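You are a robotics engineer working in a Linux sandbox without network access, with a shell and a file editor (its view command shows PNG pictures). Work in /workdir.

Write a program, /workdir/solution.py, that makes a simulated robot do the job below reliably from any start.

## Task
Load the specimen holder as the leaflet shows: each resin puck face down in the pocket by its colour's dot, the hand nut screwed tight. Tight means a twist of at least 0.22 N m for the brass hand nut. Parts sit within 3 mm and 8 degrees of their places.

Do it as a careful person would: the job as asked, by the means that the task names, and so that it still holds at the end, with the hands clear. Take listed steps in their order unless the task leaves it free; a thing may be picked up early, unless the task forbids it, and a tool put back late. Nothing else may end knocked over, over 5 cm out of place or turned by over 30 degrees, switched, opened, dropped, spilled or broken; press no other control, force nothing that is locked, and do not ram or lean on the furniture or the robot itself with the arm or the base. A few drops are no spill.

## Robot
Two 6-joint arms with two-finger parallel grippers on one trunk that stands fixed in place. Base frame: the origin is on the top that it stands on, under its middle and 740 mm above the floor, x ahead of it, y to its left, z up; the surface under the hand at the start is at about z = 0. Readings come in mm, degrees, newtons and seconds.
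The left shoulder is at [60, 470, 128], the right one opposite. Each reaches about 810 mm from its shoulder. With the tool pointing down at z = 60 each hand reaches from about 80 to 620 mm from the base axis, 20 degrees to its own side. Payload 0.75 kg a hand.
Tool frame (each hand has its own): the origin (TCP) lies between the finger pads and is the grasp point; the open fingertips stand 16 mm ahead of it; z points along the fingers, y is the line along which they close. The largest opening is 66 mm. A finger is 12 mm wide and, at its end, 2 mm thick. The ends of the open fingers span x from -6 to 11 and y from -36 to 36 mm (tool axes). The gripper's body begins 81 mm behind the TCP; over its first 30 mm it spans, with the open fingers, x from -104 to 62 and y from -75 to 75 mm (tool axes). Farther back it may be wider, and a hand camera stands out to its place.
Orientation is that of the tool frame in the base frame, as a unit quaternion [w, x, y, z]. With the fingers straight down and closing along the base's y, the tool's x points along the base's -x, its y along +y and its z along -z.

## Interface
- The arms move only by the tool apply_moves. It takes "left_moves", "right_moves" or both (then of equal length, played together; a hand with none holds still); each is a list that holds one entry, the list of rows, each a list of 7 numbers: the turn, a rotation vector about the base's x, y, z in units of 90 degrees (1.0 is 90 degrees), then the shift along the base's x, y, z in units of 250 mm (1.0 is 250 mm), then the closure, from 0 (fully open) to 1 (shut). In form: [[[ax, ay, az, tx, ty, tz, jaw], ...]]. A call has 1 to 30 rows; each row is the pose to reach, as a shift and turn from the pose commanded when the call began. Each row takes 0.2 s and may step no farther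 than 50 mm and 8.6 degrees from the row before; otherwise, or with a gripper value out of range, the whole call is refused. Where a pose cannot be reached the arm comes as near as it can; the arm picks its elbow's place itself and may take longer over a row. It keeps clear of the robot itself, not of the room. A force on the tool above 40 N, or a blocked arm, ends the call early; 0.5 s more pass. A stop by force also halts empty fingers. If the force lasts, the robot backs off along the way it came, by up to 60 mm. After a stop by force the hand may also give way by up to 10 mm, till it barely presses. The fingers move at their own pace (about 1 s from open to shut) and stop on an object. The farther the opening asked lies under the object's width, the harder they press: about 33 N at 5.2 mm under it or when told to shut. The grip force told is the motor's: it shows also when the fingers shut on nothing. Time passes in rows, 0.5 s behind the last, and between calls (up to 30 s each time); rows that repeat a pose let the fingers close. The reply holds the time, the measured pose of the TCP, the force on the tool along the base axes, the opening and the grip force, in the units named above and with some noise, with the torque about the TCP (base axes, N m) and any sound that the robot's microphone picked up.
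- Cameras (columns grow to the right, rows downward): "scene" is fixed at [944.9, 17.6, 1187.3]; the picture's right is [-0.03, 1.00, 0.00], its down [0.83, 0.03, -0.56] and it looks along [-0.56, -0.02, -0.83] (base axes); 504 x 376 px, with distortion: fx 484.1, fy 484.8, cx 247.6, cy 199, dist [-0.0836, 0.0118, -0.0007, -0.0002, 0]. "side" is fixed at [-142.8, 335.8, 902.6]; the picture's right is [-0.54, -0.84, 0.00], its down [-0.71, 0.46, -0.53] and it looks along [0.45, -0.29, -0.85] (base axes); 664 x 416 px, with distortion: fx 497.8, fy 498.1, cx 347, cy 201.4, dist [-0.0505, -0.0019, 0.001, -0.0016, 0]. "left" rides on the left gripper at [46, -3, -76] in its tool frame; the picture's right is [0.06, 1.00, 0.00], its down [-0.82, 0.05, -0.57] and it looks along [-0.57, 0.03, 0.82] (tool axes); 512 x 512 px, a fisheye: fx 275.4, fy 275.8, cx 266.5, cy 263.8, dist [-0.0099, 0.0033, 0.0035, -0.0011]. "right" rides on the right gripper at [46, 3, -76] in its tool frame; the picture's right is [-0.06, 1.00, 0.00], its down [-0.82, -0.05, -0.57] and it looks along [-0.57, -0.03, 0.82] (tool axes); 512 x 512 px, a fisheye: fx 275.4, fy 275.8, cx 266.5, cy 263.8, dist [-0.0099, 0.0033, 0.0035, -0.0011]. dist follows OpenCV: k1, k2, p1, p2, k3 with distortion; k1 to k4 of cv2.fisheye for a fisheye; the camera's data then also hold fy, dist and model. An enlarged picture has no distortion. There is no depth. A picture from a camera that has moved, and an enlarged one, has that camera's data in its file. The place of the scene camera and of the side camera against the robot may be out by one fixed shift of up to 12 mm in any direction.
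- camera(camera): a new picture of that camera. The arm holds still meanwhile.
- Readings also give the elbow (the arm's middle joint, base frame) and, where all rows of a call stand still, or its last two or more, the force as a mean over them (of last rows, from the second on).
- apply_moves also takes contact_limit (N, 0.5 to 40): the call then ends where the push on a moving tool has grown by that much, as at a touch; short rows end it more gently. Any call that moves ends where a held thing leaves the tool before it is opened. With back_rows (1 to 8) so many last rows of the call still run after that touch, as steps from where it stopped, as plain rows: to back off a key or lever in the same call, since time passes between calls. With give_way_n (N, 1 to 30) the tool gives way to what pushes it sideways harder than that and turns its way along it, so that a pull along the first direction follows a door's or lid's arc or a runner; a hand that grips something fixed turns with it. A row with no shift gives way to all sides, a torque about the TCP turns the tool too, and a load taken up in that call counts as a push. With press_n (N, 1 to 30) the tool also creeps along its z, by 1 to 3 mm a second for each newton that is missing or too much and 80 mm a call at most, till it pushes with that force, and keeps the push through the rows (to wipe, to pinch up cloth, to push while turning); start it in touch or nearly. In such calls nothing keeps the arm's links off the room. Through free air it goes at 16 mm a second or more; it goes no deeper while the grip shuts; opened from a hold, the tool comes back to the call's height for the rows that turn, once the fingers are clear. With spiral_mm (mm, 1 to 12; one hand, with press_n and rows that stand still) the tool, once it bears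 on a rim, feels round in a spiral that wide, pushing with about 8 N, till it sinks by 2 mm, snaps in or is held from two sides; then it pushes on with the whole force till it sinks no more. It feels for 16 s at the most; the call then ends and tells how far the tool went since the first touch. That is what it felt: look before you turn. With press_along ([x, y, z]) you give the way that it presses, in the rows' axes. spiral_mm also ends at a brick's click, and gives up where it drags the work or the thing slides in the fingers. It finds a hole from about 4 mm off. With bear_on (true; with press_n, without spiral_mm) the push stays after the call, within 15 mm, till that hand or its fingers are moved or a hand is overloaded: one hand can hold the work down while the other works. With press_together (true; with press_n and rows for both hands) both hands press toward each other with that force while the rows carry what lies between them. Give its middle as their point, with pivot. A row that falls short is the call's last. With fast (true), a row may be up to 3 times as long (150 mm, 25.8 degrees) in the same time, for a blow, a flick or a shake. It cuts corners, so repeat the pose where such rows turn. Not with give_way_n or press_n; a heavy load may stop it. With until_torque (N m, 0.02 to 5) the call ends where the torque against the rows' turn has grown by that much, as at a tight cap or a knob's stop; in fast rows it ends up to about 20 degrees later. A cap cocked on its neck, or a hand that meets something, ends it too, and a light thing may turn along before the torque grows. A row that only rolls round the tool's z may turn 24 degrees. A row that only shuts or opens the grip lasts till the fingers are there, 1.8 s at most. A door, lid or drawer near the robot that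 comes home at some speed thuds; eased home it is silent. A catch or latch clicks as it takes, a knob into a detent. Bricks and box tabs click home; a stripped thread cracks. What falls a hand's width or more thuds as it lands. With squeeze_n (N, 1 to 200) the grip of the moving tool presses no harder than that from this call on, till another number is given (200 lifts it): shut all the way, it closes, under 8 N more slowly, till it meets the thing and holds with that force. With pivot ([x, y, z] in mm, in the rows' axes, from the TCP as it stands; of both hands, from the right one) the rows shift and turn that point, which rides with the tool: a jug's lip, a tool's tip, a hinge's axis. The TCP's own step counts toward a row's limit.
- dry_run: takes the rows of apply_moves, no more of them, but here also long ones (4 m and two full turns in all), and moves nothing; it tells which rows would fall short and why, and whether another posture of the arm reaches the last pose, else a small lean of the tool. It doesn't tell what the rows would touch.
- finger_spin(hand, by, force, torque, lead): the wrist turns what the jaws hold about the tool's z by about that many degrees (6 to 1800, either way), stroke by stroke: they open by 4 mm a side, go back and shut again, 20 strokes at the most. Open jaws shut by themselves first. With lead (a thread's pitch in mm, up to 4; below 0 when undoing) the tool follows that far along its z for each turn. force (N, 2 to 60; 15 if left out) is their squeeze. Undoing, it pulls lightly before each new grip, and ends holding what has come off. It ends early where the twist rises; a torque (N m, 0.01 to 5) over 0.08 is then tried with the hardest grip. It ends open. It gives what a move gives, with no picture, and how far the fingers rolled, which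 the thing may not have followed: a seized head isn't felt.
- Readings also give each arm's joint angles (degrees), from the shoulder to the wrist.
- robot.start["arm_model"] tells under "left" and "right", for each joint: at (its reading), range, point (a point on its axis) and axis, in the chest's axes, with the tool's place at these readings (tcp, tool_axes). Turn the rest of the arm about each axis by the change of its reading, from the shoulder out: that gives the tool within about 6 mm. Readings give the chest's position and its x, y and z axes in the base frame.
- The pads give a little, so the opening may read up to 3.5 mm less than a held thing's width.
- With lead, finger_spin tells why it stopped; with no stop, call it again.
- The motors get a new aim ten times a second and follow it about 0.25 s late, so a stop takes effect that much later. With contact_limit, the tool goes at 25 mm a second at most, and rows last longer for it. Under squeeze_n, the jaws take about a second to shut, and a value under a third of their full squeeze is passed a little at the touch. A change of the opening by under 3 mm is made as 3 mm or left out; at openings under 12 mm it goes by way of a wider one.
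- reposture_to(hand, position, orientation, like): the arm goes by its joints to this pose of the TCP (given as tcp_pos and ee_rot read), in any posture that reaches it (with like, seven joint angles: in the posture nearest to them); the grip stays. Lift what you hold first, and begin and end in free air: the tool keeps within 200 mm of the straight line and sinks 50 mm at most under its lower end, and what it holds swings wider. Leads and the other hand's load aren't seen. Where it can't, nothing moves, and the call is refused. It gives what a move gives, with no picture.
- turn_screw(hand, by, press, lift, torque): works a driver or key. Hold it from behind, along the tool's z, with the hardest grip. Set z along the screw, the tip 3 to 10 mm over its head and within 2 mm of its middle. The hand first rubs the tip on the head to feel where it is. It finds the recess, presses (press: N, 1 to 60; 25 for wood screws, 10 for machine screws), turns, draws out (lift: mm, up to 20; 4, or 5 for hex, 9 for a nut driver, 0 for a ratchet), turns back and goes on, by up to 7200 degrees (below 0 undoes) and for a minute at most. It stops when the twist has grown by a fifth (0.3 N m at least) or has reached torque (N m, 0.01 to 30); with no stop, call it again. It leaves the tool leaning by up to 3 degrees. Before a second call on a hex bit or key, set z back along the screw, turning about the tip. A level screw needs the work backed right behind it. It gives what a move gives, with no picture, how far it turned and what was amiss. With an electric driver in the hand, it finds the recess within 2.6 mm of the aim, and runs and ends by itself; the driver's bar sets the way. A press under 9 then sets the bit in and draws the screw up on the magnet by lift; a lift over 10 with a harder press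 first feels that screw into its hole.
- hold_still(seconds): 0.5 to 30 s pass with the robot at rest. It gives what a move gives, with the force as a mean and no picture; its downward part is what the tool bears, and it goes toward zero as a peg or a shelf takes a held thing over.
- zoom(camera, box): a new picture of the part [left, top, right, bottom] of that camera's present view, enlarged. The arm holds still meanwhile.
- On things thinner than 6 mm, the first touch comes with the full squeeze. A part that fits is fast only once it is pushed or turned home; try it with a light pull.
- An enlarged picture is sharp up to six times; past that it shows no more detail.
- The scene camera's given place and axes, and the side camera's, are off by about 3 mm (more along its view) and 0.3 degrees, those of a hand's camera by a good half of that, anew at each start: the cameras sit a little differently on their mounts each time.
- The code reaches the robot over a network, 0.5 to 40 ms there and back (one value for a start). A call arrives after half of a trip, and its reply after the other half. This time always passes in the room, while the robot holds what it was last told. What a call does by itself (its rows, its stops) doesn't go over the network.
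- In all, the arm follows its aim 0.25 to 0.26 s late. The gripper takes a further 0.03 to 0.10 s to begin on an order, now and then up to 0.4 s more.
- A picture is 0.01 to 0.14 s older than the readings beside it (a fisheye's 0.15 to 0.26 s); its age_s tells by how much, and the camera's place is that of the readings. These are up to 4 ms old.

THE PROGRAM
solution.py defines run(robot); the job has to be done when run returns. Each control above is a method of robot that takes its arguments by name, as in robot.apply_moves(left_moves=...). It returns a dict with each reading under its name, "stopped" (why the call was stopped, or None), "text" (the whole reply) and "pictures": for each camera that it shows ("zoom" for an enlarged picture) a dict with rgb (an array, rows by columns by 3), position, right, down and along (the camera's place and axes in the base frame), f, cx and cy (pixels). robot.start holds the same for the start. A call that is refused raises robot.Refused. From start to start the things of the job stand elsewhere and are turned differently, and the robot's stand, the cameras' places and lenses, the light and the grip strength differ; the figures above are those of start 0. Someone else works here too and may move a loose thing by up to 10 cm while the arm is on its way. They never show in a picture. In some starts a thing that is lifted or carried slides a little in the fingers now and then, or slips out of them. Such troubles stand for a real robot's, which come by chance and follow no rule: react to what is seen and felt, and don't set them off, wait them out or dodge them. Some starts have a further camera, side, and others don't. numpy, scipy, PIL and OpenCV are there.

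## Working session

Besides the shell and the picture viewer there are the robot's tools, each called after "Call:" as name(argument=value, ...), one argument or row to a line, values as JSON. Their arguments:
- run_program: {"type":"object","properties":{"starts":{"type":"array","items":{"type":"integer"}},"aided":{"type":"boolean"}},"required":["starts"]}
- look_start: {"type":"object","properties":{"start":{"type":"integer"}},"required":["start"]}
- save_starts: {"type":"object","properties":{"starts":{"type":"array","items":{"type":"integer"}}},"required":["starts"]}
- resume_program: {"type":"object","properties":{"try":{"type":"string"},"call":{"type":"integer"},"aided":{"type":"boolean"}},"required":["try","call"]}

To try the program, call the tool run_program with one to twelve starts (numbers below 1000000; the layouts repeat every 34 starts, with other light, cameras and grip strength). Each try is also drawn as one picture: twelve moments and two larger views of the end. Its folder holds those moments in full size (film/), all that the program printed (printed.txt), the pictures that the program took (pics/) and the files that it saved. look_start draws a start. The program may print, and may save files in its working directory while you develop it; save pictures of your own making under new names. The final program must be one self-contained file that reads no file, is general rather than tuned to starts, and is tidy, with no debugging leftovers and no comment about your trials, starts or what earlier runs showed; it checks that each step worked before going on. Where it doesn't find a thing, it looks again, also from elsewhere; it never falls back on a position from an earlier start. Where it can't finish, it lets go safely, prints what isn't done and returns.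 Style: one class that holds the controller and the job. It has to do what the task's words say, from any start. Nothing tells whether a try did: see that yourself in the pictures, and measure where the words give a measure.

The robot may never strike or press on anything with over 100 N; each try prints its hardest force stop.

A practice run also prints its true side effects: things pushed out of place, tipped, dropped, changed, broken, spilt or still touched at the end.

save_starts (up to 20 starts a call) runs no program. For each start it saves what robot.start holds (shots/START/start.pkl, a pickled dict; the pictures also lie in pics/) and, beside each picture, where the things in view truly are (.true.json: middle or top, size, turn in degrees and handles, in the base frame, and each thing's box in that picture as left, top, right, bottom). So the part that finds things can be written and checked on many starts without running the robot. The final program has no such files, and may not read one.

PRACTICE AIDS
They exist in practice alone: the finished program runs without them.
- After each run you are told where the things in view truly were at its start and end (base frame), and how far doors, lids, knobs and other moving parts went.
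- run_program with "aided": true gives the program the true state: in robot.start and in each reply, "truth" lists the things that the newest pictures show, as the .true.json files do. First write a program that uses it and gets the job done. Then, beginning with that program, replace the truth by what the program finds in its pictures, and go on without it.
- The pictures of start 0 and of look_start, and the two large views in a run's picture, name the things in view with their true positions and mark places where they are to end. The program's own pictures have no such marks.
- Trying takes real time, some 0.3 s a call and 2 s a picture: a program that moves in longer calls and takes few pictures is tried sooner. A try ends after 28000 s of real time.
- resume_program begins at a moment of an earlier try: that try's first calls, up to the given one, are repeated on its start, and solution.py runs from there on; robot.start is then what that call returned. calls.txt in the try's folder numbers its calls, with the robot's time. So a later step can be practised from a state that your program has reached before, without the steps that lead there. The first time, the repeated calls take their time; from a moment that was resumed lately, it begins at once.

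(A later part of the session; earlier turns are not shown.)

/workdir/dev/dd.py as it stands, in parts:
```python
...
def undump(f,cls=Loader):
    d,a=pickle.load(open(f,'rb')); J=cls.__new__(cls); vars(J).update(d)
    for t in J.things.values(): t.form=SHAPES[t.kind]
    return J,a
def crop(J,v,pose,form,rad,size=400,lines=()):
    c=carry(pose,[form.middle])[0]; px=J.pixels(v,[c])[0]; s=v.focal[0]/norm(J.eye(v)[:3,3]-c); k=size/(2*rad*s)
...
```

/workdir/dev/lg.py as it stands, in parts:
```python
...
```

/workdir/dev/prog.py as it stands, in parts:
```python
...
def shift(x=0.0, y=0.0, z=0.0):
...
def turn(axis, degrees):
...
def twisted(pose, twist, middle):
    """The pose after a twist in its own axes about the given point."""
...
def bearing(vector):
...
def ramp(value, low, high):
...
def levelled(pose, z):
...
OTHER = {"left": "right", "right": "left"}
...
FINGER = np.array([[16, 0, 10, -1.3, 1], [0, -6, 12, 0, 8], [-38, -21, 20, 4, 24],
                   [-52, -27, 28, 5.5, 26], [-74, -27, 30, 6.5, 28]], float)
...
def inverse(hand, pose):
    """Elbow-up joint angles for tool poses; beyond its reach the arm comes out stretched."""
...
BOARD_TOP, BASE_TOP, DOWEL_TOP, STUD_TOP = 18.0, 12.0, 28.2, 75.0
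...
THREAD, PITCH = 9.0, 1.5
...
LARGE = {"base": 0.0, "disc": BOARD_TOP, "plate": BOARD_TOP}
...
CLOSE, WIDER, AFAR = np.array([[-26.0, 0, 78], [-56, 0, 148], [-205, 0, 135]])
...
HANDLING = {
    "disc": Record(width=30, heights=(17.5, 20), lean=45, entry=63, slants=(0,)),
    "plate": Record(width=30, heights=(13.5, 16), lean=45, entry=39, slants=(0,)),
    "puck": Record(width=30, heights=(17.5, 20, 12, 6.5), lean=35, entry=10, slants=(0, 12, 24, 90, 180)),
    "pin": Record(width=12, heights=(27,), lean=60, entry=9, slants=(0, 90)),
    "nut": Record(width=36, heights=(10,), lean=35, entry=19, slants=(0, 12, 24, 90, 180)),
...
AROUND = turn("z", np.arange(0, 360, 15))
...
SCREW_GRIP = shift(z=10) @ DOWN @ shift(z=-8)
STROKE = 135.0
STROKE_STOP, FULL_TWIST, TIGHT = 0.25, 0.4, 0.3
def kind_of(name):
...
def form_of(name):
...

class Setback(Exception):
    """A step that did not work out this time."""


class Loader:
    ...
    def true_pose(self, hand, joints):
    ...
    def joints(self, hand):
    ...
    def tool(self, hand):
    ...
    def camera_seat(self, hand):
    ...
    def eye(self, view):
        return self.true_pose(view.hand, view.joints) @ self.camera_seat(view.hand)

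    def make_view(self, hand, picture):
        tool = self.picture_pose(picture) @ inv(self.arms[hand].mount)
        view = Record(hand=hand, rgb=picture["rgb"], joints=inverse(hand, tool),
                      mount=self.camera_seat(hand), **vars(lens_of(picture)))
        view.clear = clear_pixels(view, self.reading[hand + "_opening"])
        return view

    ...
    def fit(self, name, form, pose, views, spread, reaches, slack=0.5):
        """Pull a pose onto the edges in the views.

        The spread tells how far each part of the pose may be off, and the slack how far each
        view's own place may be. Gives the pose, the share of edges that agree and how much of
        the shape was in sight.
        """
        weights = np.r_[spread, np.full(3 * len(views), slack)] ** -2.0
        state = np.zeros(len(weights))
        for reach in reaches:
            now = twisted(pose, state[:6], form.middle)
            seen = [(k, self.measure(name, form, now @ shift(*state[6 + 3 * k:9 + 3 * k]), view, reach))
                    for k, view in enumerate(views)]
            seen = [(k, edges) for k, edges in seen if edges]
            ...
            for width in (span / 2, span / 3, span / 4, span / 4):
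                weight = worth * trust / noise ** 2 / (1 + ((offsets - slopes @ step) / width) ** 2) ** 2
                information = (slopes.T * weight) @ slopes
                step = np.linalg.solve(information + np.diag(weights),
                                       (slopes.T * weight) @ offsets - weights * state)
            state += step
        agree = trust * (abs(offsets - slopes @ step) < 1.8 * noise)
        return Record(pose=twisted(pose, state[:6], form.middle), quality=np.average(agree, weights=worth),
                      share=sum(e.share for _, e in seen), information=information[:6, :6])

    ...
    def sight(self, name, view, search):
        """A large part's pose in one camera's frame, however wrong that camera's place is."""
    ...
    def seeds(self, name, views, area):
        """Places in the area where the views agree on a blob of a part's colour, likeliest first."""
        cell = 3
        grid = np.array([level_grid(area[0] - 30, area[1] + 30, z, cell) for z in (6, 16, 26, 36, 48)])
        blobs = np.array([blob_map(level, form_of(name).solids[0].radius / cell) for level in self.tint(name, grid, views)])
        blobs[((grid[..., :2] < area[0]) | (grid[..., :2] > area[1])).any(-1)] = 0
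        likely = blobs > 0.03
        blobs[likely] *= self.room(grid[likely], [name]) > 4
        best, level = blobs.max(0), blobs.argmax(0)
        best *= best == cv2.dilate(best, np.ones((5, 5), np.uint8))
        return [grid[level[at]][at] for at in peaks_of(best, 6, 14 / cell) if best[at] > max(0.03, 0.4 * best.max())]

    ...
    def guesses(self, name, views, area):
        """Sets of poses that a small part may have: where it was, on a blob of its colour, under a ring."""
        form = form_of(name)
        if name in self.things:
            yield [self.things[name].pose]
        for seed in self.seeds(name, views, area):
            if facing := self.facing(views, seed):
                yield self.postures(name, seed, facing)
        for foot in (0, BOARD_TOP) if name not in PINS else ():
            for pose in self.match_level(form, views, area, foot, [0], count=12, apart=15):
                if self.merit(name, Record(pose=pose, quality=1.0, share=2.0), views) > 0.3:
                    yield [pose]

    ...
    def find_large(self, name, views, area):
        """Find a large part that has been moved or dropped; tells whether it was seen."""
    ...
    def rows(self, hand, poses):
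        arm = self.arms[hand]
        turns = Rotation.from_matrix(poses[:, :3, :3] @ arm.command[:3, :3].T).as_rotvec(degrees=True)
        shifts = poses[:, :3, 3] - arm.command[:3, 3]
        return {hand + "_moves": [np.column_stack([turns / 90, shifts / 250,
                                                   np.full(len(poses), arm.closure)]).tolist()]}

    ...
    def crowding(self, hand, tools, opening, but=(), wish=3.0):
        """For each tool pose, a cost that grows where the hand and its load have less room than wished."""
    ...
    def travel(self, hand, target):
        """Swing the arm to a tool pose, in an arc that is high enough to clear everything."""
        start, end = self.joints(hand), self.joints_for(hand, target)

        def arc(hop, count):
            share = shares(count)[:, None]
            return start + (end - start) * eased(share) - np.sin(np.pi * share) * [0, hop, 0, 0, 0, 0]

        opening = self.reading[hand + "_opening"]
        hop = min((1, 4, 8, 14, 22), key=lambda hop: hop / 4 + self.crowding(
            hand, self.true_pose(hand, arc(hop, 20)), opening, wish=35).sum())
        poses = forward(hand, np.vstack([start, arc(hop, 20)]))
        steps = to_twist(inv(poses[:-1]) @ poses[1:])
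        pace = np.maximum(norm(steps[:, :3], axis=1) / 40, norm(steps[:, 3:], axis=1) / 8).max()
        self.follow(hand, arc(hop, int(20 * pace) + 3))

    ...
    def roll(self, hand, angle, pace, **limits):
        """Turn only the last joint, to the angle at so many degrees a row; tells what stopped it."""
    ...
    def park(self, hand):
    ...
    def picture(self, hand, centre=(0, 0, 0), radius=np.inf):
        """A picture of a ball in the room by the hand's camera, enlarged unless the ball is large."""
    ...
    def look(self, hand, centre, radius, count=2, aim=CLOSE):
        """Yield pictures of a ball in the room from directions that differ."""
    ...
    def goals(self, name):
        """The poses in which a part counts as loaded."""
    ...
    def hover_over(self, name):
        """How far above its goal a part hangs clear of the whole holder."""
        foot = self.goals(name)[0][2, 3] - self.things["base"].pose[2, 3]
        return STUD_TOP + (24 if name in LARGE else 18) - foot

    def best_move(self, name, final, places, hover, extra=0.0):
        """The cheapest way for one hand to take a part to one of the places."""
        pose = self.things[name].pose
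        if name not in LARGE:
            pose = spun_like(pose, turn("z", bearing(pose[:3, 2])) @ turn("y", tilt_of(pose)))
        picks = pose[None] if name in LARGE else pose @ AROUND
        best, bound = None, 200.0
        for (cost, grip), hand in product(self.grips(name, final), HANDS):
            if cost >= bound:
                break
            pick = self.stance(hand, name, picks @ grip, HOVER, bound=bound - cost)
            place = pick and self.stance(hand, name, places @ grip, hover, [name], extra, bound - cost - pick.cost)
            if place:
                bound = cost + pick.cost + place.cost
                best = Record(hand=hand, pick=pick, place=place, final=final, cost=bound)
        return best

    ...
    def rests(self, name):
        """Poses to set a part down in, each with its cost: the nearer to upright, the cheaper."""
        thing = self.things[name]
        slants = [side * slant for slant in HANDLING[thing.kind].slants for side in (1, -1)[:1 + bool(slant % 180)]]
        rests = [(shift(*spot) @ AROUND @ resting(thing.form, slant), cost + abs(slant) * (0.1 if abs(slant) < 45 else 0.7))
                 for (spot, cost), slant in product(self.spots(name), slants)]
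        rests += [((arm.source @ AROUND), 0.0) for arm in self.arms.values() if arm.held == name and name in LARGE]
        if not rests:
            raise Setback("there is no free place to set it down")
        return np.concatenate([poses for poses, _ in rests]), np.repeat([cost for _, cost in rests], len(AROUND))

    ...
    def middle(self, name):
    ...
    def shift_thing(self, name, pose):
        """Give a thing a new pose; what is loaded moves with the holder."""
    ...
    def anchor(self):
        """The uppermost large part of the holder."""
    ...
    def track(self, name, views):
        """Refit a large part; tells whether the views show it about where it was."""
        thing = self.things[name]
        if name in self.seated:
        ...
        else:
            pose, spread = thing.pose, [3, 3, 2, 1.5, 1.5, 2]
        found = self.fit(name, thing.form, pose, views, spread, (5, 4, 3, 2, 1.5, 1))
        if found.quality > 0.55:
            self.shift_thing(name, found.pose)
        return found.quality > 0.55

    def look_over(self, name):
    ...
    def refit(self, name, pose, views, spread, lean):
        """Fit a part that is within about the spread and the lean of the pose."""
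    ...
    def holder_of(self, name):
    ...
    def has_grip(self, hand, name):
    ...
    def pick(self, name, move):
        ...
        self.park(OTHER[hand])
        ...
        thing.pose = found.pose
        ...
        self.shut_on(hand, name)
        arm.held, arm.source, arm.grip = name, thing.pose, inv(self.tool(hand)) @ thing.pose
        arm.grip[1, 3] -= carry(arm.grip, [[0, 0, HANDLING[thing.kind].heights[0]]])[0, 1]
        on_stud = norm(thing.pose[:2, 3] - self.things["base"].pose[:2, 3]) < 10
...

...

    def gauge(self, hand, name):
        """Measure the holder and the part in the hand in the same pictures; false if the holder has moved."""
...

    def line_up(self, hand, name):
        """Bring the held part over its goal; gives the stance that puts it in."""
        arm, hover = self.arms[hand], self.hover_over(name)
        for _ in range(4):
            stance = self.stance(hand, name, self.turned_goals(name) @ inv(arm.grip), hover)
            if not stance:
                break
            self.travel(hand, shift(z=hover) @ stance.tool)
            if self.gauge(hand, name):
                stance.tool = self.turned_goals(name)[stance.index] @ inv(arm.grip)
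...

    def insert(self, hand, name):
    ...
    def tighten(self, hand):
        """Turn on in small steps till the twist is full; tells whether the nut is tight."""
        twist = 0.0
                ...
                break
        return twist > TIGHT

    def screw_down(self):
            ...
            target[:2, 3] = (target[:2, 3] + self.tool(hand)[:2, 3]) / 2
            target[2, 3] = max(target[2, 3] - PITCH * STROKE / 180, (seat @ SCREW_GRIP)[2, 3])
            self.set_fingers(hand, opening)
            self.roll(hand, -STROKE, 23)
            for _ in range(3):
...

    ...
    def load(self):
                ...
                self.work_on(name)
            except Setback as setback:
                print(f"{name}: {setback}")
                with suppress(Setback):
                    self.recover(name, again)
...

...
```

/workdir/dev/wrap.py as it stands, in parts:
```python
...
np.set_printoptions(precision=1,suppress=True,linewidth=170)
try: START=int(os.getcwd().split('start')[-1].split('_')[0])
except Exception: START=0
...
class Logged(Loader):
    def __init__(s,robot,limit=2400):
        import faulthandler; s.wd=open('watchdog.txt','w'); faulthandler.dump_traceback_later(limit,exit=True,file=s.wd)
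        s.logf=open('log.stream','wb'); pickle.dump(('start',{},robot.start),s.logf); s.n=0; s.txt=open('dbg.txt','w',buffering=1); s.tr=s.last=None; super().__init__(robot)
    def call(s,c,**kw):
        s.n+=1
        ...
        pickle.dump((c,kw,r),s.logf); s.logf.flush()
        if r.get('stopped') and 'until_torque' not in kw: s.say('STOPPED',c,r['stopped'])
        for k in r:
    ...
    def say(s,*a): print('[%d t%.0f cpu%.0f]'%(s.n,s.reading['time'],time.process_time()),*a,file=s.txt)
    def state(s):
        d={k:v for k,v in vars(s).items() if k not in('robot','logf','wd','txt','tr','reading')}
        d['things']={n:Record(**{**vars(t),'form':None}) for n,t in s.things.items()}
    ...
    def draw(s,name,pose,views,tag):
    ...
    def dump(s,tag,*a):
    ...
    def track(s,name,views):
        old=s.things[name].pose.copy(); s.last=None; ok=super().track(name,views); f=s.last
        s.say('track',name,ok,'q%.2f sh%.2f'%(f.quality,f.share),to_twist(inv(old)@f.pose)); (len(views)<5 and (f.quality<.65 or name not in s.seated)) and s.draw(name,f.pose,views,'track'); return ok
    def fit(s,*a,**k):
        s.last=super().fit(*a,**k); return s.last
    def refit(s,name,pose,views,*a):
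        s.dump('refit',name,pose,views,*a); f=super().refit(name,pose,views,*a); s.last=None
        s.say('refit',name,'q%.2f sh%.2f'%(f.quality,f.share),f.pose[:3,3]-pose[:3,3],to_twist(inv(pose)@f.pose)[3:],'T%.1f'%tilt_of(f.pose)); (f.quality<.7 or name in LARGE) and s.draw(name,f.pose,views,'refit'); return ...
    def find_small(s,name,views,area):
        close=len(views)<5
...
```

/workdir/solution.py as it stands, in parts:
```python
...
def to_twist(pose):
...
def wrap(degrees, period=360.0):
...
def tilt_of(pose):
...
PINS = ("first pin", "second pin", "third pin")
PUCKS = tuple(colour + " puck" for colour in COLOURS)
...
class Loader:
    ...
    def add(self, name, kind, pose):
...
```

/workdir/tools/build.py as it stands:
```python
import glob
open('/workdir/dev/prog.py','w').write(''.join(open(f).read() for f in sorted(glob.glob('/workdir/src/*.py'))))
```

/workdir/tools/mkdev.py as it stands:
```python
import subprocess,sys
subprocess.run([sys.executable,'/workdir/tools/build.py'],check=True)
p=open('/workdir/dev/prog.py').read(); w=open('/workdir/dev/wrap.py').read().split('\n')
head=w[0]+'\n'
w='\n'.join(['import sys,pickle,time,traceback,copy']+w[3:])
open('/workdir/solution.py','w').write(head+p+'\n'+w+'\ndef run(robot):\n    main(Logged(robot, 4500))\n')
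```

```bash
cd /workdir; cat > dev/t18.py <<'EOF'
from dd import *
import sys,re
class L(Loader):
    def eye(s,v): return getattr(v,'fix',np.eye(4))@super().eye(v)
ST=np.vstack([[0,0,0],3*np.eye(3),-3*np.eye(3)])
for d in sorted(glob.glob('/workdir/runs/017_start*')):
  for f in sorted(glob.glob(d+'/st/*_refit.pkl')):
    J,a=undump(f,L); name,pose,views=a[:3]
    if name not in LARGE or not J.holder_of(name): continue
    pose=J.things[name].pose; an=J.anchor(); A=J.things[an]; F=form_of(name)
    f1=J.fit(name,F,pose,views,[6,6,6,6,6,4],(10,8,6,5,4,3,2,1.5,1,.8),1.5)
    J.things[name].pose=f1.pose
    out=''
    for sp in ([3,3,3,.01,.01,.01],[3,3,3,.5,.5,.5]):
        for v in views: v.fix=np.eye(4)
        own=[J.fit(name,F,f1.pose,[v],sp,(4,3,2,1.5,1,.8),.01) for v in views]
        for v,o in zip(views,own): v.fix=f1.pose@inv(o.pose)
        P=levelled(A.pose,A.pose[2,3])
        gs=[J.fit(an,A.form,shift(*m)@P,views,[3,3,3,.3,.3,2],(5,4,3,2,1.5,1),.5) for m in ST]
        g=max(gs,key=lambda g:g.quality)
        top=shift(z=75-A.pose[2,3])
        singles=[J.fit(an,A.form,g.pose,[v],[3,3,3,.3,.3,2],(3,2,1.5,1),.01) for v in views]
        rel=f1.pose[:3,3]-(g.pose@top)[:3,3]
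        out+=' | own %s anchor q %.2f (%.2f) rel %s views apart %s'%(np.round([o.quality for o in own],2).tolist(),g.quality,gs[0].quality,rel,(singles[0].pose@top)[:3,3]-(singles[1].pose@top)[:3,3])
    print(d[-2:],f[-14:-10],name[0],'q %.2f'%f1.quality,out)
EOF
cd dev; time python3 t18.py
```

```text
t0 0063 d q 0.70  | own [0.69, 0.71] anchor q 0.85 (0.83) rel [-2.71  0.31 17.08] views apart [ 1.3   0.51 -0.61] | own [0.71, 0.71] anchor q 0.82 (0.82) rel [-2.68  0.46 16.91] views apart [ 1.33  0.22 -0.85]
t0 0069 d q 0.73  | own [0.71, 0.74] anchor q 0.90 (0.90) rel [-0.65 -0.86 20.08] views apart [-0.64 -0.59 -0.5 ] | own [0.72, 0.76] anchor q 0.91 (0.91) rel [-0.65 -0.85 20.24] views apart [-0.84 -0.1  -0.5 ]
t0 0089 d q 0.67  | own [0.73, 0.66] anchor q 0.74 (0.54) rel [-2.05  1.44 21.08] views apart [1.63 0.84 1.47] | own [0.74, 0.67] anchor q 0.74 (0.74) rel [-2.03  1.39 20.98] views apart [1.65 0.42 1.66]
t0 0111 d q 0.66  | own [0.68, 0.71] anchor q 0.82 (0.82) rel [ 1.6  -4.39 21.52] views apart [-0.37  0.02  2.36] | own [0.68, 0.73] anchor q 0.80 (0.79) rel [ 1.56 -4.28 21.59] views apart [-0.28  0.16  2.54]
t0 0204 d q 0.70  | own [0.72, 0.7] anchor q 0.79 (0.79) rel [-1.67  1.81 13.95] views apart [ 1.09  0.87 -2.1 ] | own [0.74, 0.7] anchor q 0.80 (0.80) rel [-1.78  1.81 14.41] views apart [ 0.8   0.74 -2.13]
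t0 0210 d q 0.73  | own [0.7, 0.75] anchor q 0.93 (0.92) rel [-1.47  0.03 17.84] views apart [-0.12 -0.33 -0.22] | own [0.71, 0.77] anchor q 0.92 (0.92) rel [-1.41  0.01 18.01] views apart [-0.24 -0.07 -0.19]
t0 0812 p q 0.79  | own [0.76, 0.82] anchor q 0.66 (0.66) rel [-1.24 -1.05 18.21] views apart [-0.33 -0.19 -0.74] | own [0.77, 0.83] anchor q 0.66 (0.66) rel [-1.27 -1.03 18.3 ] views apart [-0.5  -0.05 -0.68]
t1 0062 d q 0.72  | own [0.65, 0.79] anchor q 0.85 (0.84) rel [-1.26 -0.15 16.61] views apart [ 0.28  1.3  -0.5 ] | own [0.66, 0.78] anchor q 0.85 (0.83) rel [-1.22 -0.16 16.64] views apart [ 0.74  1.   -0.36]
t1 0576 p q 0.88  | own [0.86, 0.91] anchor q 0.81 (0.80) rel [-2.95 -1.27 17.35] views apart [ 0.82 -0.32 -0.9 ] | own [0.86, 0.92] anchor q 0.81 (0.80) rel [-3.1  -1.07 17.91] views apart [ 0.29 -0.04 -0.92]
10 0063 d q 0.68  | own [0.7, 0.67] anchor q 0.91 (0.91) rel [-1.66 -0.93 15.18] views apart [ 1.19 -0.09 -0.36] | own [0.74, 0.66] anchor q 0.91 (0.90) rel [-1.65 -0.95 15.2 ] views apart [ 1.41 -0.31 -0.46]
10 0611 p q 0.84  | own [0.78, 0.92] anchor q 0.80 (0.80) rel [-2.26  0.37 15.69] views apart [-0.03  0.12 -0.89] | own [0.78, 0.91] anchor q 0.79 (0.78) rel [-2.33  0.23 15.72] views apart [-0.37  0.12 -0.95]
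11 0121 d q 0.76  | own [0.79, 0.74] anchor q 0.93 (0.93) rel [-2.3   1.11 16.45] views apart [ 0.95  0.17 -0.62] | own [0.78, 0.75] anchor q 0.93 (0.93) rel [-2.23  1.1  16.3 ] views apart [ 1.23 -0.07 -0.71]
11 0671 p q 0.84  | own [0.84, 0.85] anchor q 0.72 (0.71) rel [-0.12 -0.3  20.6 ] views apart [ 0.42  0.05 -0.5 ] | own [0.83, 0.87] anchor q 0.71 (0.69) rel [-0.24 -0.11 21.37] views apart [-0.03  0.25 -0.46]
t2 0063 d q 0.76  | own [0.73, 0.78] anchor q 0.84 (0.83) rel [-0.9   1.47 14.8 ] views apart [-0.06 -0.5  -0.35] | own [0.72, 0.78] anchor q 0.83 (0.79) rel [-0.76  1.4  14.84] views apart [ 0.17 -0.59 -0.19]
t2 0507 p q 0.88  | own [0.86, 0.92] anchor q 0.82 (0.81) rel [-0.96  0.22 20.93] views apart [ 0.4   0.38 -0.73] | own [0.86, 0.92] anchor q 0.81 (0.80) rel [-0.97  0.28 21.32] views apart [ 0.05  0.48 -0.74]
22 0063 d q 0.72  | own [0.7, 0.73] anchor q 0.88 (0.87) rel [-2.06  3.84 16.67] views apart [ 0.22  0.61 -0.67] | own [0.69, 0.72] anchor q 0.88 (0.88) rel [-1.95  3.79 16.75] views apart [ 0.44  0.52 -0.49]
22 0627 p q 0.85  | own [0.83, 0.88] anchor q 0.77 (0.75) rel [-1.85  2.11 19.9 ] views apart [-0.42 -0.42 -0.9 ] | own [0.83, 0.88] anchor q 0.80 (0.79) rel [-1.81  2.14 20.09] views apart [-0.68  0.01 -0.84]
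29 0062 d q 0.78  | own [0.75, 0.83] anchor q 0.86 (0.86) rel [ 0.62 -3.12 17.42] views apart [0.45 0.34 0.03] | own [0.74, 0.83] anchor q 0.87 (0.87) rel [ 0.67 -3.16 17.32] views apart [0.55 0.15 0.17]
29 0082 d q 0.79  | own [0.77, 0.79] anchor q 0.86 (0.86) rel [ 0.57  1.55 14.95] views apart [-0.31 -0.64  1.56] | own [0.79, 0.8] anchor q 0.86 (0.86) rel [ 0.56  1.6  14.97] views apart [-0.17 -0.63  1.6 ]
29 0106 d q 0.78  | own [0.8, 0.8] anchor q 0.85 (0.77) rel [ 1.22 -0.15 23.78] views apart [0.16 0.32 2.08] | own [0.8, 0.78] anchor q 0.77 (0.76) rel [ 1.23  0.07 23.23] views apart [ 0.48 -0.32  2.66]
29 0716 p q 0.86  | own [0.84, 0.89] anchor q 0.80 (0.79) rel [-1.2  -0.27 19.18] views apart [ 0.72  0.73 -0.39] | own [0.83, 0.9] anchor q 0.78 (0.77) rel [-1.27 -0.17 19.44] views apart [ 0.35  0.69 -0.42]
32 0064 d q 0.78  | own [0.75, 0.78] anchor q 0.82 (0.82) rel [-2.87 -1.94 10.55] views apart [ 1.63 -0.49 -0.52] | own [0.77, 0.81] anchor q 0.83 (0.82) rel [-2.78 -1.79 10.44] views apart [ 1.44 -0.46 -0.66]
33 0062 d q 0.76  | own [0.69, 0.82] anchor q 0.88 (0.87) rel [ 2.11 -0.88 17.99] views apart [ 0.66  0.82 -0.43] | own [0.7, 0.81] anchor q 0.87 (0.86) rel [ 2.2  -0.94 18.06] views apart [ 0.74  0.9  -0.42]
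33 0599 p q 0.80  | own [0.84, 0.75] anchor q 0.66 (0.65) rel [-2.43  1.31 19.82] views apart [0.61 0.56 0.06] | own [0.83, 0.75] anchor q 0.66 (0.66) rel [-2.43  1.33 19.49] views apart [ 0.56  0.58 -0.  ]
t6 0065 d q 0.73  | own [0.77, 0.7] anchor q 0.81 (0.79) rel [-0.6   1.28 16.19] views apart [ 1.01  0.36 -1.27] | own [0.77, 0.7] anchor q 0.79 (0.78) rel [-0.56  1.07 16.28] views apart [ 1.23  0.06 -1.29]
t6 0152 d q 0.74  | own [0.78, 0.7] anchor q 0.85 (0.84) rel [-2.33  0.41 17.2 ] views apart [ 1.21 -0.05 -0.75] | own [0.79, 0.7] anchor q 0.86 (0.85) rel [-2.26  0.4  17.11] views apart [ 1.37 -0.18 -0.79]
t6 0235 d q 0.75  | own [0.76, 0.72] anchor q 0.83 (0.83) rel [-1.96  1.32 19.54] views apart [ 1.23  0.13 -0.7 ] | own [0.77, 0.72] anchor q 0.82 (0.82) rel [-1.87  1.41 19.46] views apart [ 1.29 -0.12 -0.71]
t6 0318 d q 0.73  | own [0.75, 0.68] anchor q 0.83 (0.82) rel [-0.37  1.21 18.02] views apart [ 1.21  0.14 -0.83] | own [0.77, 0.69] anchor q 0.84 (0.84) rel [-0.27  1.28 17.89] views apart [ 1.38 -0.16 -0.82]
t6 0324 d q 0.75  | own [0.71, 0.79] anchor q 0.89 (0.89) rel [-0.33  1.05 17.08] views apart [-0.81 -0.13  0.07] | own [0.72, 0.8] anchor q 0.90 (0.89) rel [-0.27  0.96 17.12] views apart [-0.95  0.28 -0.05]
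t6 0804 p q 0.79  | own [0.78, 0.81] anchor q 0.72 (0.72) rel [-5.8  -2.32 22.91] views apart [ 0.02 -0.33 -0.87] | own [0.78, 0.82] anchor q 0.71 (0.71) rel [-5.83 -2.34 23.08] views apart [-0.3  -0.07 -0.83]
t7 0062 d q 0.77  | own [0.73, 0.77] anchor q 0.88 (0.88) rel [ 1.28  3.2  17.63] views apart [ 0.39  0.19 -0.37] | own [0.74, 0.78] anchor q 0.88 (0.88) rel [ 1.22  3.19 17.63] views apart [ 0.51  0.2  -0.27]
t7 0586 p q 0.86  | own [0.84, 0.88] anchor q 0.83 (0.81) rel [-1.13 -0.51 20.99] views apart [-0.51  0.37 -1.01] | own [0.84, 0.89] anchor q 0.83 (0.81) rel [-1.15 -0.51 20.99] views apart [-0.6   0.29 -1.07]
t9 0062 d q 0.73  | own [0.73, 0.73] anchor q 0.80 (0.80) rel [ 0.97  0.54 19.68] views apart [ 0.45 -0.28 -0.6 ] | own [0.75, 0.75] anchor q 0.80 (0.80) rel [ 0.91  0.56 19.32] views apart [ 0.86 -0.29 -0.52]
t9 0518 p q 0.91  | own [0.89, 0.93] anchor q 0.81 (0.71) rel [ 0.39 -0.29 21.26] views apart [-0.66  1.32 -0.61] | own [0.9, 0.92] anchor q 0.79 (0.70) rel [ 0.4  -0.39 21.36] views apart [-0.78  1.36 -0.62]
real	0m47.619s
user	0m42.770s
sys	0m0.737s
```

```bash
cd /workdir; cat > /tmp/ed.py <<'EOF'
import re
def sub(f,a,b,n=1):
    p='/workdir/src/'+f; s=open(p).read(); assert s.count(a)==n,(f,a,s.count(a)); open(p,'w').write(s.replace(a,b))
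EOF
cat > /tmp/e1.py <<'EOF'
import sys; sys.path.insert(0,'/tmp')
from ed import sub
# A
sub('d_class.py','''        return self.true_pose(view.hand, view.joints) @ self.camera_seat(view.hand)''',
'''        return shift(*view.drift) @ self.true_pose(view.hand, view.joints) @ self.camera_seat(view.hand)''')
sub('d_class.py','''joints=inverse(hand, tool),
                      mount''','''joints=inverse(hand, tool), drift=np.zeros(3),
                      mount''')
sub('e_fit.py','''view's own place may be. Gives the pose, the share of edges that agree and how much of
        the shape was in sight.''','''view's own place may be. Gives the pose, the share of edges that agree, how much of
        the shape was in sight and by how much each view's place has drifted.''')
sub('e_fit.py','''                      share=sum(e.share for _, e in seen), information=information[:6, :6])''',
'''                      share=sum(e.share for _, e in seen), information=information[:6, :6],
                      drifts=-state[6:].reshape(-1, 3) @ now[:3, :3].T)''')
sub('h_job.py','''        found = self.fit(name, thing.form, pose, views, spread, (5, 4, 3, 2, 1.5, 1))
        if found.quality > 0.55:
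            self.shift_thing(name, found.pose)
        return found.quality > 0.55
''','''        starts = shift(*np.vstack([np.zeros(3), 3 * np.eye(3), -3 * np.eye(3)]).T) @ pose
        found = best_of((self.fit(name, thing.form, start, views, spread, (5, 4, 3, 2, 1.5, 1), 0.8)
                         for start in starts), 0.7)
        if found.quality > 0.55:
            self.shift_thing(name, found.pose)
        return found.quality > 0.55
''')
sub('d_class.py','''class Setback(''','''def best_of(fits, enough):
    """The first of the fits whose quality is enough, else the best one."""
    tried = []
    for fit in fits:
        tried.append(fit)
        if fit.quality > enough:
            break
    return max(tried, key=lambda fit: fit.quality)


class Setback(''')
s=open('/workdir/src/h_job.py').read()
a=s.index('    def gauge('); b=s.index('    def line_up(')
s=s[:a]+'''    def fit_held(self, hand, views):
        """Fit the part in a hand, which may have slid down or swung in the fingers."""
        arm, tips = self.arms[hand], np.array([0, 0, FINGER[0, 0] - 4])
        starts = [shift(z=-sunk) @ twisted(self.tool(hand), np.array([0, 0, 0, 0, swung, 0]), tips) @ arm.grip
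                  for swung, sunk in product((0, -10, 10, -20, 20), (0, 4, 8))]
        if arm.held not in LARGE:
            return best_of((self.refit(arm.held, start, views, 2.0, 3.0) for start in starts), 0.65)
        return best_of((self.fit(arm.held, form_of(arm.held), start, views, [6, 6, 6, 6, 6, 4],
                                 (10, 8, 6, 5, 4, 3, 2, 1.5, 1, 0.8), 1.5) for start in starts), 0.62)

    def gauge(self, hand, name):
        """Measure the part in the hand and the holder in the same pictures; false if the holder has moved.

        A large part blinds the camera of its own hand, so the other hand watches it.
        """
        arm, anchor = self.arms[hand], self.anchor()
        watcher = OTHER[hand] if name in LARGE else hand
        if name in LARGE:
            views = list(self.look(watcher, (self.middle(name) + self.middle(anchor)) / 2, 135, aim=AFAR))
        else:
            views = [self.picture(hand, self.middle(name) - [0, 0, 10], 65)]
        if not self.has_grip(hand, name):
            raise Setback("it slipped out of the fingers")
        found = self.fit_held(hand, views)
        if found.quality < 0.45:
            raise Setback("it does not sit in the fingers as it should")
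        arm.grip, self.things[name].pose = inv(self.tool(hand)) @ found.pose, found.pose
        for view, drift in zip(views, found.drifts):
            view.drift = drift
        if self.track(anchor, views):
            return True
        centre = self.middle(anchor)
        views = list(self.look(watcher, centre, np.inf, aim=AFAR))
        if not (views and self.find_large(anchor, views, centre[:2] + np.array([[-130], [130]]))):
            raise Setback("the holder is not to be seen")
        return False

'''+s[b:]
open('/workdir/src/h_job.py','w').write(s)
# B
sub('h_job.py','''                break
            self.travel(hand, shift(z=hover) @ stance.tool)''','''                break
            self.travel(hand, shift(z=hover) @ stance.tool)''')
sub('h_job.py','''        for _ in range(4):
            stance = self.stance(''','''        for _ in range(4):
            self.park(OTHER[hand])
            stance = self.stance(''')
sub('h_job.py','''        arm = self.arms[hand]
        places, costs = self.rests(arm.held)''','''        arm = self.arms[hand]
        self.park(OTHER[hand])
        places, costs = self.rests(arm.held)''')
sub('f_motion.py','''        opening = self.reading[hand + "_opening"]
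        hop = min((1, 4, 8, 14, 22), key=lambda hop: hop / 4 + self.crowding(''','''        opening, length = self.reading[hand + "_opening"], ramp(abs(end - start).max(), 0, 15)
        hop = min((1, 4, 8, 14, 22), key=lambda hop: hop / 4 + length * self.crowding(''')
# C
sub('h_job.py','''                break
        return twist > TIGHT''','''                break
        self.roll(hand, self.joints(hand)[5], 3)
        return twist > TIGHT''')
sub('h_job.py','''"""Turn on in small steps till the twist is full; tells whether the nut is tight."""''','''"""Turn on in small steps till the twist is full, then ease off; tells whether the nut is tight."""''')
# D
sub('h_job.py','''        arm.held, arm.source, arm.grip = name, thing.pose, inv(self.tool(hand)) @ thing.pose
''','''        if name not in LARGE:
            thing.pose = thing.pose @ turn("z", bearing((inv(thing.pose) @ self.tool(hand))[:3, 1]) - 90)
        arm.held, arm.source, arm.grip = name, thing.pose, inv(self.tool(hand)) @ thing.pose
''')
sub('g_plan.py','''        rests += [((arm.source @ AROUND), 0.0) for arm in self.arms.values() if arm.held == name and name in LARGE]''',
'''        if hand := self.holder_of(name):
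            rests.append((self.arms[hand].source @ AROUND, 0.0 if name in LARGE else 150.0))''')
sub('g_plan.py','''"""Poses to set a part down in, each with its cost: the nearer to upright, the cheaper."""''','''"""Poses to set a part down in, or back, each with its cost: the nearer to upright, the cheaper."""''')
# E
sub('e_gind.py','for z in (6, 16, 26, 36, 48)])','for z in (6, 16, 26, 36, 48, 60, 72)])')
sub('e_gind.py','''        """Sets of poses that a small part may have: where it was, on a blob of its colour, under a ring."""
        form = form_of(name)
        if name in self.things:
            yield [self.things[name].pose]
''','''        """Sets of poses that a small part may have: where it was or goes, on a blob of its colour, under a ring."""
        form = form_of(name)
        if name in self.things:
            yield [self.things[name].pose]
        if self.turns[name]:
            for goal in self.goals(name):
                if ((area[0] < goal[:2, 3]) & (goal[:2, 3] < area[1])).all():
                    yield shift(z=THREAD * np.array([0, 0.5, 1])) @ goal
''')
sub('h_job.py','''            target[2, 3] = max(target[2, 3] - PITCH * STROKE / 180, (seat @ SCREW_GRIP)[2, 3])
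''','''            target[2, 3] = max(target[2, 3] - PITCH * STROKE / 180, (seat @ SCREW_GRIP)[2, 3])
            nut.pose[2, 3] = target[2, 3] - SCREW_GRIP[2, 3]
''')
# F
sub('g_plan.py','''        return STUD_TOP + (24 if name in LARGE else 18) - foot''','''        return max(STUD_TOP + 18 - foot, HANDLING[kind_of(name)].entry + 26)''')
# G
sub('h_job.py','''            except Setback as setback:
                print(f"{name}: {setback}")
                with suppress(Setback):''','''            except (Setback, ValueError) as setback:
                print(f"{name}: {setback}")
                with suppress(Setback, ValueError):''')
EOF
python3 /tmp/e1.py && python3 tools/build.py && grep -n "SCREW_GRIP\b" src/*.py && python3 - <<'EOF'
import sys; sys.path.insert(0,'/workdir/dev')
from prog import *
print(SCREW_GRIP.round(2))
EOF
```

```text
src/d_class.py:44:SCREW_GRIP = shift(z=10) @ DOWN @ shift(z=-8)
src/h_job.py:265:        target = shift(z=height) @ levelled(seat, seat[2, 3]) @ SCREW_GRIP
src/h_job.py:278:            target[2, 3] = max(target[2, 3] - PITCH * STROKE / 180, (seat @ SCREW_GRIP)[2, 3])
src/h_job.py:279:            nut.pose[2, 3] = target[2, 3] - SCREW_GRIP[2, 3]
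[[-1.  0.  0. -0.]
 [ 0.  1.  0.  0.]
 [-0.  0. -1. 18.]
 [ 0.  0.  0.  1.]]
```

```bash
cd /workdir; cat > /tmp/e2.py <<'EOF'
import sys; sys.path.insert(0,'/tmp')
from ed import sub
sub('d_class.py','''    """The first of the fits whose quality is enough, else the best one."""
    tried = []
    for fit in fits:
        tried.append(fit)
        if fit.quality > enough:
            break
    return max(tried, key=lambda fit: fit.quality)
''','''    """The first of the fits if its quality is enough, else the best of them all."""
    first = next(fits)
    return first if first.quality > enough else max([first, *fits], key=lambda fit: fit.quality)
''')
sub('h_job.py','''        found = best_of((self.fit(name, thing.form, start, views, spread, (5, 4, 3, 2, 1.5, 1), 0.8)
                         for start in starts), 0.7)''','''        found = best_of((self.fit(name, thing.form, start, views, spread, (5, 4, 3, 2, 1.5, 1)) for start in starts), 0.7)''')
EOF
python3 /tmp/e2.py && python3 tools/build.py; cat dev/off.py | head -30; grep -h -n "STOPPED\|left the tool" runs/017_*/dbg.txt | cut -c1-250; python3 dev/lg.py runs/017_start11 55 62 v | cut -c1-400
```

```text
import os; os.environ['OMP_NUM_THREADS']='1'; os.environ['OPENBLAS_NUM_THREADS']='1'
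import sys,pickle,time; sys.path[:0]=['/workdir/dev','/workdir/tools']
import build
from prog import *
from mont import mont
from truth import truth
cv2.setNumThreads(1)
np.set_printoptions(precision=2,suppress=True,linewidth=170)
def readlog(run):
    if os.path.exists(f'/workdir/runs/{run}/log.pkl'): return pickle.load(open(f'/workdir/runs/{run}/log.pkl','rb'))
    f=open(f'/workdir/runs/{run}/log.stream','rb'); L=[]
    while True:
        try: L.append(pickle.load(f))
        except Exception: return L
def load(run,cls=Loader):
    L=readlog(run); J=cls(Record(start=L[0][2])); V=[]
    for n,kw,r in L[1:]:
        if 'left_tcp_pos' in r: J.reading=r
        if n in('camera','zoom') and kw['camera'] in HANDS: V.append(J.make_view(kw['camera'],list(r['pictures'].values())[0]))
    return J,V
def overlay(J,v,scale=1,names=None,extra=()):
    im=cv2.resize(v.rgb[...,::-1],None,fx=scale,fy=scale,interpolation=cv2.INTER_CUBIC)
    for c in cv2.findContours(v.clear,cv2.RETR_LIST,cv2.CHAIN_APPROX_SIMPLE)[0]: cv2.polylines(im,[(c*scale).astype(int)],True,(0,120,0))
    for n,f,p in [(n,t.form,t.pose) for n,t in J.things.items() if names is None or n in names]+list(extra):
        m=J.measure(n,f,p,v,1)
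        if m:
            for u in (m.pixels+.5)*scale-.5: im[int(round(u[1])),int(round(u[0]))]=(255,0,255)
    return im
def cached(run,cls=Loader):
    things,arms,reading,V=pickle.load(open(f'/workdir/v/{run}.pkl','rb'))
21:[57 t123 cpu49] STOPPED apply_moves stopped in row 7 (left hand): the held thing left the tool; the commanded pose is now the measured one
22:[58 t124 cpu49] SETBACK disc the left hand stopped: stopped in row 7 (left hand): the held thing left the tool; the commanded pose is now the measured one
218:[564 t740 cpu75] STOPPED apply_moves stopped in row 7 (right hand): the held thing left the tool; the commanded pose is now the measured one
219:[565 t741 cpu75] SETBACK plate the right hand stopped: stopped in row 7 (right hand): the held thing left the tool; the commanded pose is now the measured one
241:[678 t930 cpu98] STOPPED apply_moves stopped in row 7 (right hand): the held thing left the tool; the commanded pose is now the measured one
242:[679 t931 cpu98] SETBACK nut the right hand stopped: stopped in row 7 (right hand): the held thing left the tool; the commanded pose is now the measured one
40:[66 t144 cpu72] STOPPED apply_moves stopped in row 5 (left hand): the force on the tool passed its limit at 40 N (the readings are from after the stop); the commanded pose is now the measured one
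71:[153 t293 cpu86] STOPPED apply_moves stopped in row 4 (left hand): the force on the tool passed its limit at 40 N (the readings are from after the stop); the commanded pose is now the measured one
102:[236 t434 cpu98] STOPPED apply_moves stopped in row 4 (left hand): the force on the tool passed its limit at 40 N (the readings are from after the stop); the commanded pose is now the measured one
55 apply_moves left n1 last [-0.   0.  -0.   0.2 -0.5 -2.3  0.3] [375.2 199.3  48.4] [ 0.4 -0.1  2.4] 48.1 [ 42.3  14.1   0.  107.9  -4.6  49.4  -6.6] 
[[-0.   0.  -0.   0.2 -0.5 -2.3  0.3]]
56 apply_moves left n3 last [-0.  0.  0. -0. -0.  0.  1.] [375.4 199.7  47.7] [-0.7  1.7  6.4] 28.9 [ 42.3  14.2   0.  107.9  -4.6  49.3  -6.6] 
[[-0.  0.  0. -0. -0.  0.  1.]
 [-0.  0.  0. -0. -0.  0.  1.]
 [-0.  0.  0. -0. -0.  0.  1.]]
57 apply_moves left n8 last [-0.7 -1.5  0.9  3.3 -0.5 58.3  1. ] [376.4 201.1  89.1] [-0.1  0.5  0.5] 0.0 [ 42.4  10.5   0.  104.3  -5.1  56.8  -6. ] stopped in row 7 (left hand): the held thing left the tool; the commanded pose is now the measured one
[[-0.9 -1.2  0.2  3.5 -2.7 15.4  1. ]
 [-0.8 -1.3  0.4  3.6 -2.2 21.9  1. ]
 [-0.7 -1.4  0.5  3.7 -1.7 30.8  1. ]
 [-0.7 -1.5  0.6  3.7 -1.1 40.5  1. ]
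 [-0.6 -1.5  0.7  3.6 -0.7 49.3  1. ]
 [-0.6 -1.5  0.9  3.4 -0.5 55.8  1. ]
 [-0.7 -1.5  0.9  3.3 -0.5 58.3  1. ]
 [-0.7 -1.5  0.9  3.3 -0.5 58.3  1. ]]
58 reposture_to left  [376.2 201.2  89.1] [-0.9  0.4 -1.4] 0.0 [ 42.4  10.5   0.  104.3  -5.1  56.9  -6. ] 
59 apply_moves left n3 last [ 0.   0.  -0.   0.  -0.   0.   0.8] [376.4 201.1  89.1] [ 1.  -0.6 -0.2] 10.1 [ 42.4  10.5   0.  104.3  -5.1  56.9  -6. ] 
[[ 0.   0.  -0.   0.  -0.   0.   0.8]
 [ 0.   0.  -0.   0.  -0.   0.   0.8]
 [ 0.   0.  -0.   0.  -0.   0.   0.8]]
60 apply_moves left n5 last [-0.5 -0.8  0.4  1.2 -0.3 30.4  0.8] [377.5 202.  111.6] [ 1.5 -0.1 -4.2] 10.1 [ 42.4   8.9   0.  101.9  -5.2  60.7  -5.8] 
[[-0.6 -0.7  0.1  1.5 -1.2 11.   0.8]
 [-0.5 -0.8  0.2  1.4 -0.8 18.9  0.8]
 [-0.5 -0.8  0.4  1.3 -0.5 26.9  0.8]
 [-0.5 -0.8  0.4  1.2 -0.3 30.4  0.8]
 [-0.5 -0.8  0.4  1.2 -0.3 30.4  0.8]]
61 apply_moves left n3 last [-0.  0.  0.  0. -0.  0.  0.] [377.4 201.3 113.4] [ 1.5 -0.8 -3.9] 65.7 [ 42.4   8.9   0.  101.6  -5.1  61.1  -5.8] 
[[-0.  0.  0.  0. -0.  0.  0.]
 [-0.  0.  0.  0. -0.  0.  0.]
 [-0.  0.  0.  0. -0.  0.  0.]]
62 apply_moves left n18 last [ -0.7  16.9  74.9 -66.3  78.9 124.3   0. ] [314.5 276.6 240.8] [ 0.6 -1.1 -3.5] 65.7 [35.1 -3.6  0.  92.1  3.5 97.6 59.7] 
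[[ -0.5   0.4   1.3   0.3   0.8   3.9   0. ]
 [ -0.8   0.8   3.5  -0.8   3.1   8.5   0. ]
 [ -1.3   1.6   6.9  -2.7   6.6  14.9   0. ]
 [ -1.7   2.6  11.3  -5.4  11.2  22.8   0. ]
 [ -2.2   3.8  16.5  -8.9  16.7  31.8   0. ]
 [ -2.7   5.2  22.4 -13.1  22.8  41.7   0. ]
 [ -3.    6.7  28.6 -18.1  29.5  52.2   0. ]
 [ -3.3   8.3  35.2 -23.7  36.4  63.    0. ]
 [ -3.3   9.8  41.7 -29.9  43.5  73.7   0. ]
 [ -3.3  11.3  48.1 -36.3  50.4  84.1   0. ]
 [ -3.1  12.7  54.2 -42.7  57.   93.9   0. ]
 [ -2.7  13.9  59.9 -49.   63.  102.9   0. ]
 [ -2.3  14.9  64.8 -54.7  68.4 110.6   0. ]
 [ -1.8  15.7  69.  -59.6  72.9 116.9   0. ]
 [ -1.4  16.3  72.2 -63.4  76.2 121.5   0. ]
 [ -1.   16.7  74.2 -65.7  78.3 124.1   0. ]
 [ -0.7  16.9  74.9 -66.3  78.9 124.3   0. ]
 [ -0.7  16.9  74.9 -66.3  78.9 124.3   0. ]]
```

```bash
cd /workdir; python3 - <<'EOF'
p='dev/dd.py'; s=open(p).read()
s=s.replace("    return J,a\n","""    for x in a:
        if isinstance(x,list):
            for v in x:
                if hasattr(v,'rgb') and not hasattr(v,'drift'): v.drift=np.zeros(3)
    return J,a
""",1); open(p,'w').write(s)
p='dev/wrap.py'; s=open(p).read()
s=s.replace("""s.tr=s.last=None; super().__init__(robot)
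""","""s.tr=s.last=None; s.drop_in=None; s.dropping=False; s.drops={}
        if INJECT:
            g=np.random.default_rng(START+INJECT); names=[g.choice(['disc','plate','plate']),g.choice(PINS),*g.choice(PUCKS,2,replace=False)]+['nut']*(g.random()<.6)
            s.drops={str(n):int(4+g.exponential(7)) for n in names}; print('drops',s.drops,file=s.txt)
        super().__init__(robot)
    def rows(s,hand,poses):
        r=super().rows(hand,poses); arm=s.arms[hand]
        if arm.held in s.drops and s.tr is None:
            R=r[hand+'_moves'][0]; k=s.drops[arm.held]
            if k<len(R):
                del s.drops[arm.held]; R[:]=(R+[list(R[-1]) for _ in range(4)])[:min(k+4,30)]
                for row in R[k:]: row[6]=1-(HANDLING[kind_of(arm.held)].width+14)/66
                s.dropping=hand
            else: s.drops[arm.held]-=len(R)
        return r
""",1)
s=s.replace("""        if r.get('stopped') and 'until_torque'""","""        if s.dropping:
            h,s.dropping=s.dropping,False; s.call('apply_moves',**{h+'_moves':[[[0,0,0,0,0,0,kw[h+'_moves'][0][-1][6]]]*2]}); r=s.call('apply_moves',**{h+'_moves':[[[0,0,0,0,0,0,1]]*3]}); r['stopped']='INJECTED drop at %s'%s.tool(h)[:3,3]
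        if r.get('stopped') and 'until_torque'""",1)
s=s.replace("try: START=","INJECT=int(os.environ.get('INJECT',0))\ntry: START=",1)
s=s.replace("""    def find_small(s""","""    def fit_held(s,hand,views):
        name=s.arms[hand].held; old=s.things[name].pose; s.dump('held',hand,views); s.quiet=True
        try: f=super().fit_held(hand,views)
        finally: s.quiet=False
        s.say('held',name,'q%.2f'%f.quality,f.pose[:3,3]-old[:3,3],to_twist(inv(old)@f.pose)[3:],'T%.1f'%tilt_of(f.pose),getattr(f,'drifts',np.zeros(0)).ravel() if name in LARGE else ''); (f.quality<.7 or name in LARGE) and s.draw(name,f.pose,views,'held'); return f
    def find_small(s""",1)
s=s.replace("""        s.dump('refit',name,pose,views,*a); f=""","""        if getattr(s,'quiet',0): return super().refit(name,pose,views,*a)
        s.dump('refit',name,pose,views,*a); f=""",1)
s=s.replace("ok=super().track(name,views); f=s.last","s.fits=[]; ok=super().track(name,views); f=max(s.fits,key=lambda f:f.quality); s.fits=None")
s=s.replace("s.last=super().fit(*a,**k); return s.last","""s.last=super().fit(*a,**k)
        if getattr(s,'fits',None) is not None: s.fits.append(s.last)
        return s.last""")
s=s.replace("if k not in('robot','logf','wd','txt','tr','reading')","if k not in('robot','logf','wd','txt','tr','reading','fits','last')")
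open(p,'w').write(s)
p='tools/mkdev.py'; s=open(p).read()
s=s.replace("open('/workdir/solution.py'","w=w.replace(\"INJECT=int(os.environ.get('INJECT',0))\",'INJECT=%d'%(int(sys.argv[1]) if len(sys.argv)>1 else 0))\nopen('/workdir/solution.py'").replace('4500','5500')
open(p,'w').write(s)
EOF
cat > dev/t19.py <<'EOF'
from dd import *
import sys,re
seen=set()
for d in sorted(glob.glob('/workdir/runs/017_start*'))[:5]:
  for f in sorted(glob.glob(d+'/st/*_refit.pkl')):
    J,a=undump(f); name,pose,views=a[:3]
    h=J.holder_of(name)
    if not h or (d,name) in seen: continue
    seen.add((d,name)); t=time.time()
    f1=J.fit_held(h,views); J.things[name].pose=f1.pose
    for v,dr in zip(views,f1.drifts): v.drift=dr
    an=J.anchor(); ok=J.track(an,views); A=J.things[an]
    print(d[-2:],f[-14:-10],name,'q %.2f'%f1.quality,ok,f1.pose[:3,3]-(A.pose@shift(z=75-A.pose[2,3]))[:3,3],f1.drifts.ravel(),'%.1fs'%(time.time()-t))
EOF
cd dev; python3 t19.py | grep -v "puck\|pin"; grep -n "green" ../runs/017_start32/dbg.txt | head -20; ls ../runs/017_start32/st | head -30
```

```text
t0 0063 disc q 0.70 True [-2.67  0.47 16.84] [-0.11 -1.51 -1.3   0.19  1.47  1.24] 0.3s
t0 0812 plate q 0.79 True [-1.04 -0.6  18.28] [-0.67  0.29 -0.19  0.66 -0.24  0.23] 0.6s
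t0 0859 nut q 0.97 True [-0.48  0.34 15.11] [-0.   -0.   -0.01] 0.1s
t1 0062 disc q 0.72 True [-1.17 -0.13 16.16] [ 0.21 -0.76 -0.94 -0.14  0.82  0.91] 0.2s
t1 0576 plate q 0.88 True [-2.81 -1.24 17.42] [-0.23 -0.33 -0.78  0.26  0.28  0.82] 0.2s
t1 0625 nut q 0.94 True [-2.31 -2.67 16.37] [ 0.01 -0.    0.01] 0.1s
10 0063 disc q 0.68 True [-1.63 -0.97 14.93] [-0.04 -0.34 -1.07  0.03  0.41  1.08] 0.2s
10 0611 plate q 0.84 True [-2.25  0.37 15.6 ] [-0.52  0.15  0.09  0.55 -0.12  0.25] 0.2s
10 0654 nut q 0.97 True [-2.24 -2.63 17.91] [-0.01  0.01  0.01] 0.1s
11 0121 disc q 0.76 True [-2.26  1.13 16.03] [-0.27 -0.96 -0.74  0.31  0.97  0.74] 0.3s
11 0671 plate q 0.84 True [-0.11 -0.15 21.3 ] [-0.23  0.54 -0.49  0.22 -0.53  0.45] 0.7s
11 0763 nut q 0.98 True [-0.15 -0.76 16.94] [ 0.01 -0.01 -0.  ] 0.1s
t2 0063 disc q 0.76 True [-0.87  1.41 14.74] [ 0.26 -0.35 -0.03 -0.17  0.37  0.07] 0.2s
t2 0507 plate q 0.88 True [-0.94  0.28 21.2 ] [-0.38 -0.12 -0.11  0.35  0.06  0.06] 0.2s
t2 0553 nut q 0.97 True [-2.67 -0.64 15.4 ] [0.01 0.01 0.  ] 0.1s
3:[37 t68 cpu25] find green puck n16 m0.86 q0.86 [147.3 326.5  10.5] T179 face 3.1
42:[89 t172 cpu60] == work_on green puck
43:[96 t189 cpu61] find green puck n3 m0.83 q0.83 [ 0.4 -0.6  1.5] T180 face 1.9
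45:[98 t195 cpu64] refit green puck q0.98 sh1.00 [ 0.6 -0.2 -0.2] [ 0.3  0.  -0. ] T179.7
49:[133 t233 cpu64] == work_on green puck
50:[141 t257 cpu65] find green puck n3 m0.91 q0.91 [-2.2 -3.3  0.1] T180 face 1.6
52:[143 t267 cpu70] refit green puck q0.80 sh1.00 [-0.4 -0.2 -0.1] [-0.  0.  0.] T179.7
136:[398 t565 cpu81] == work_on green puck
137:[404 t582 cpu82] find green puck n3 m0.92 q0.92 [ 0.1 -0.1  0.5] T180 face 1.5
139:[406 t590 cpu86] refit green puck q0.81 sh1.00 [ 0.   0.2 -0.2] [-0.1 -0.   0. ] T179.8
143:[437 t620 cpu86] == work_on green puck
144:[444 t634 cpu87] find green puck n3 m0.90 q0.90 [-0.3 -0.4  0.2] T180 face 1.5
146:[446 t643 cpu91] refit green puck q0.92 sh1.00 [-1.   0.8 -0.1] [-0.1  0.  -0. ] T179.9
149:[461 t658 cpu91] SETBACK green puck the hand cannot set it down
150:[462 t660 cpu91] == work_on green puck
151:[462 t660 cpu91] SETBACK green puck the hand cannot bring it over its place
153:[462 t660 cpu91] == work_on green puck
154:[462 t660 cpu91] SETBACK green puck the hand cannot bring it over its place
156:[462 t660 cpu91] == work_on green puck
157:[462 t660 cpu91] SETBACK green puck the hand cannot bring it over its place
0037.pkl
0037_loose.pkl
0044_refit.pkl
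0064_refit.pkl
0089.pkl
0089_refit.pkl
0096_exam.pkl
0098_refit.pkl
0133.pkl
0141_exam.pkl
0143_refit.pkl
0173.pkl
0179_exam.pkl
0181_refit.pkl
0197_refit.pkl
0206_refit.pkl
0222.pkl
0222_refit.pkl
0226_exam.pkl
0228_refit.pkl
0244_refit.pkl
0252_refit.pkl
0264.pkl
0264_refit.pkl
0270_exam.pkl
0272_refit.pkl
0288_refit.pkl
0295_refit.pkl
0307.pkl
0307_refit.pkl
```

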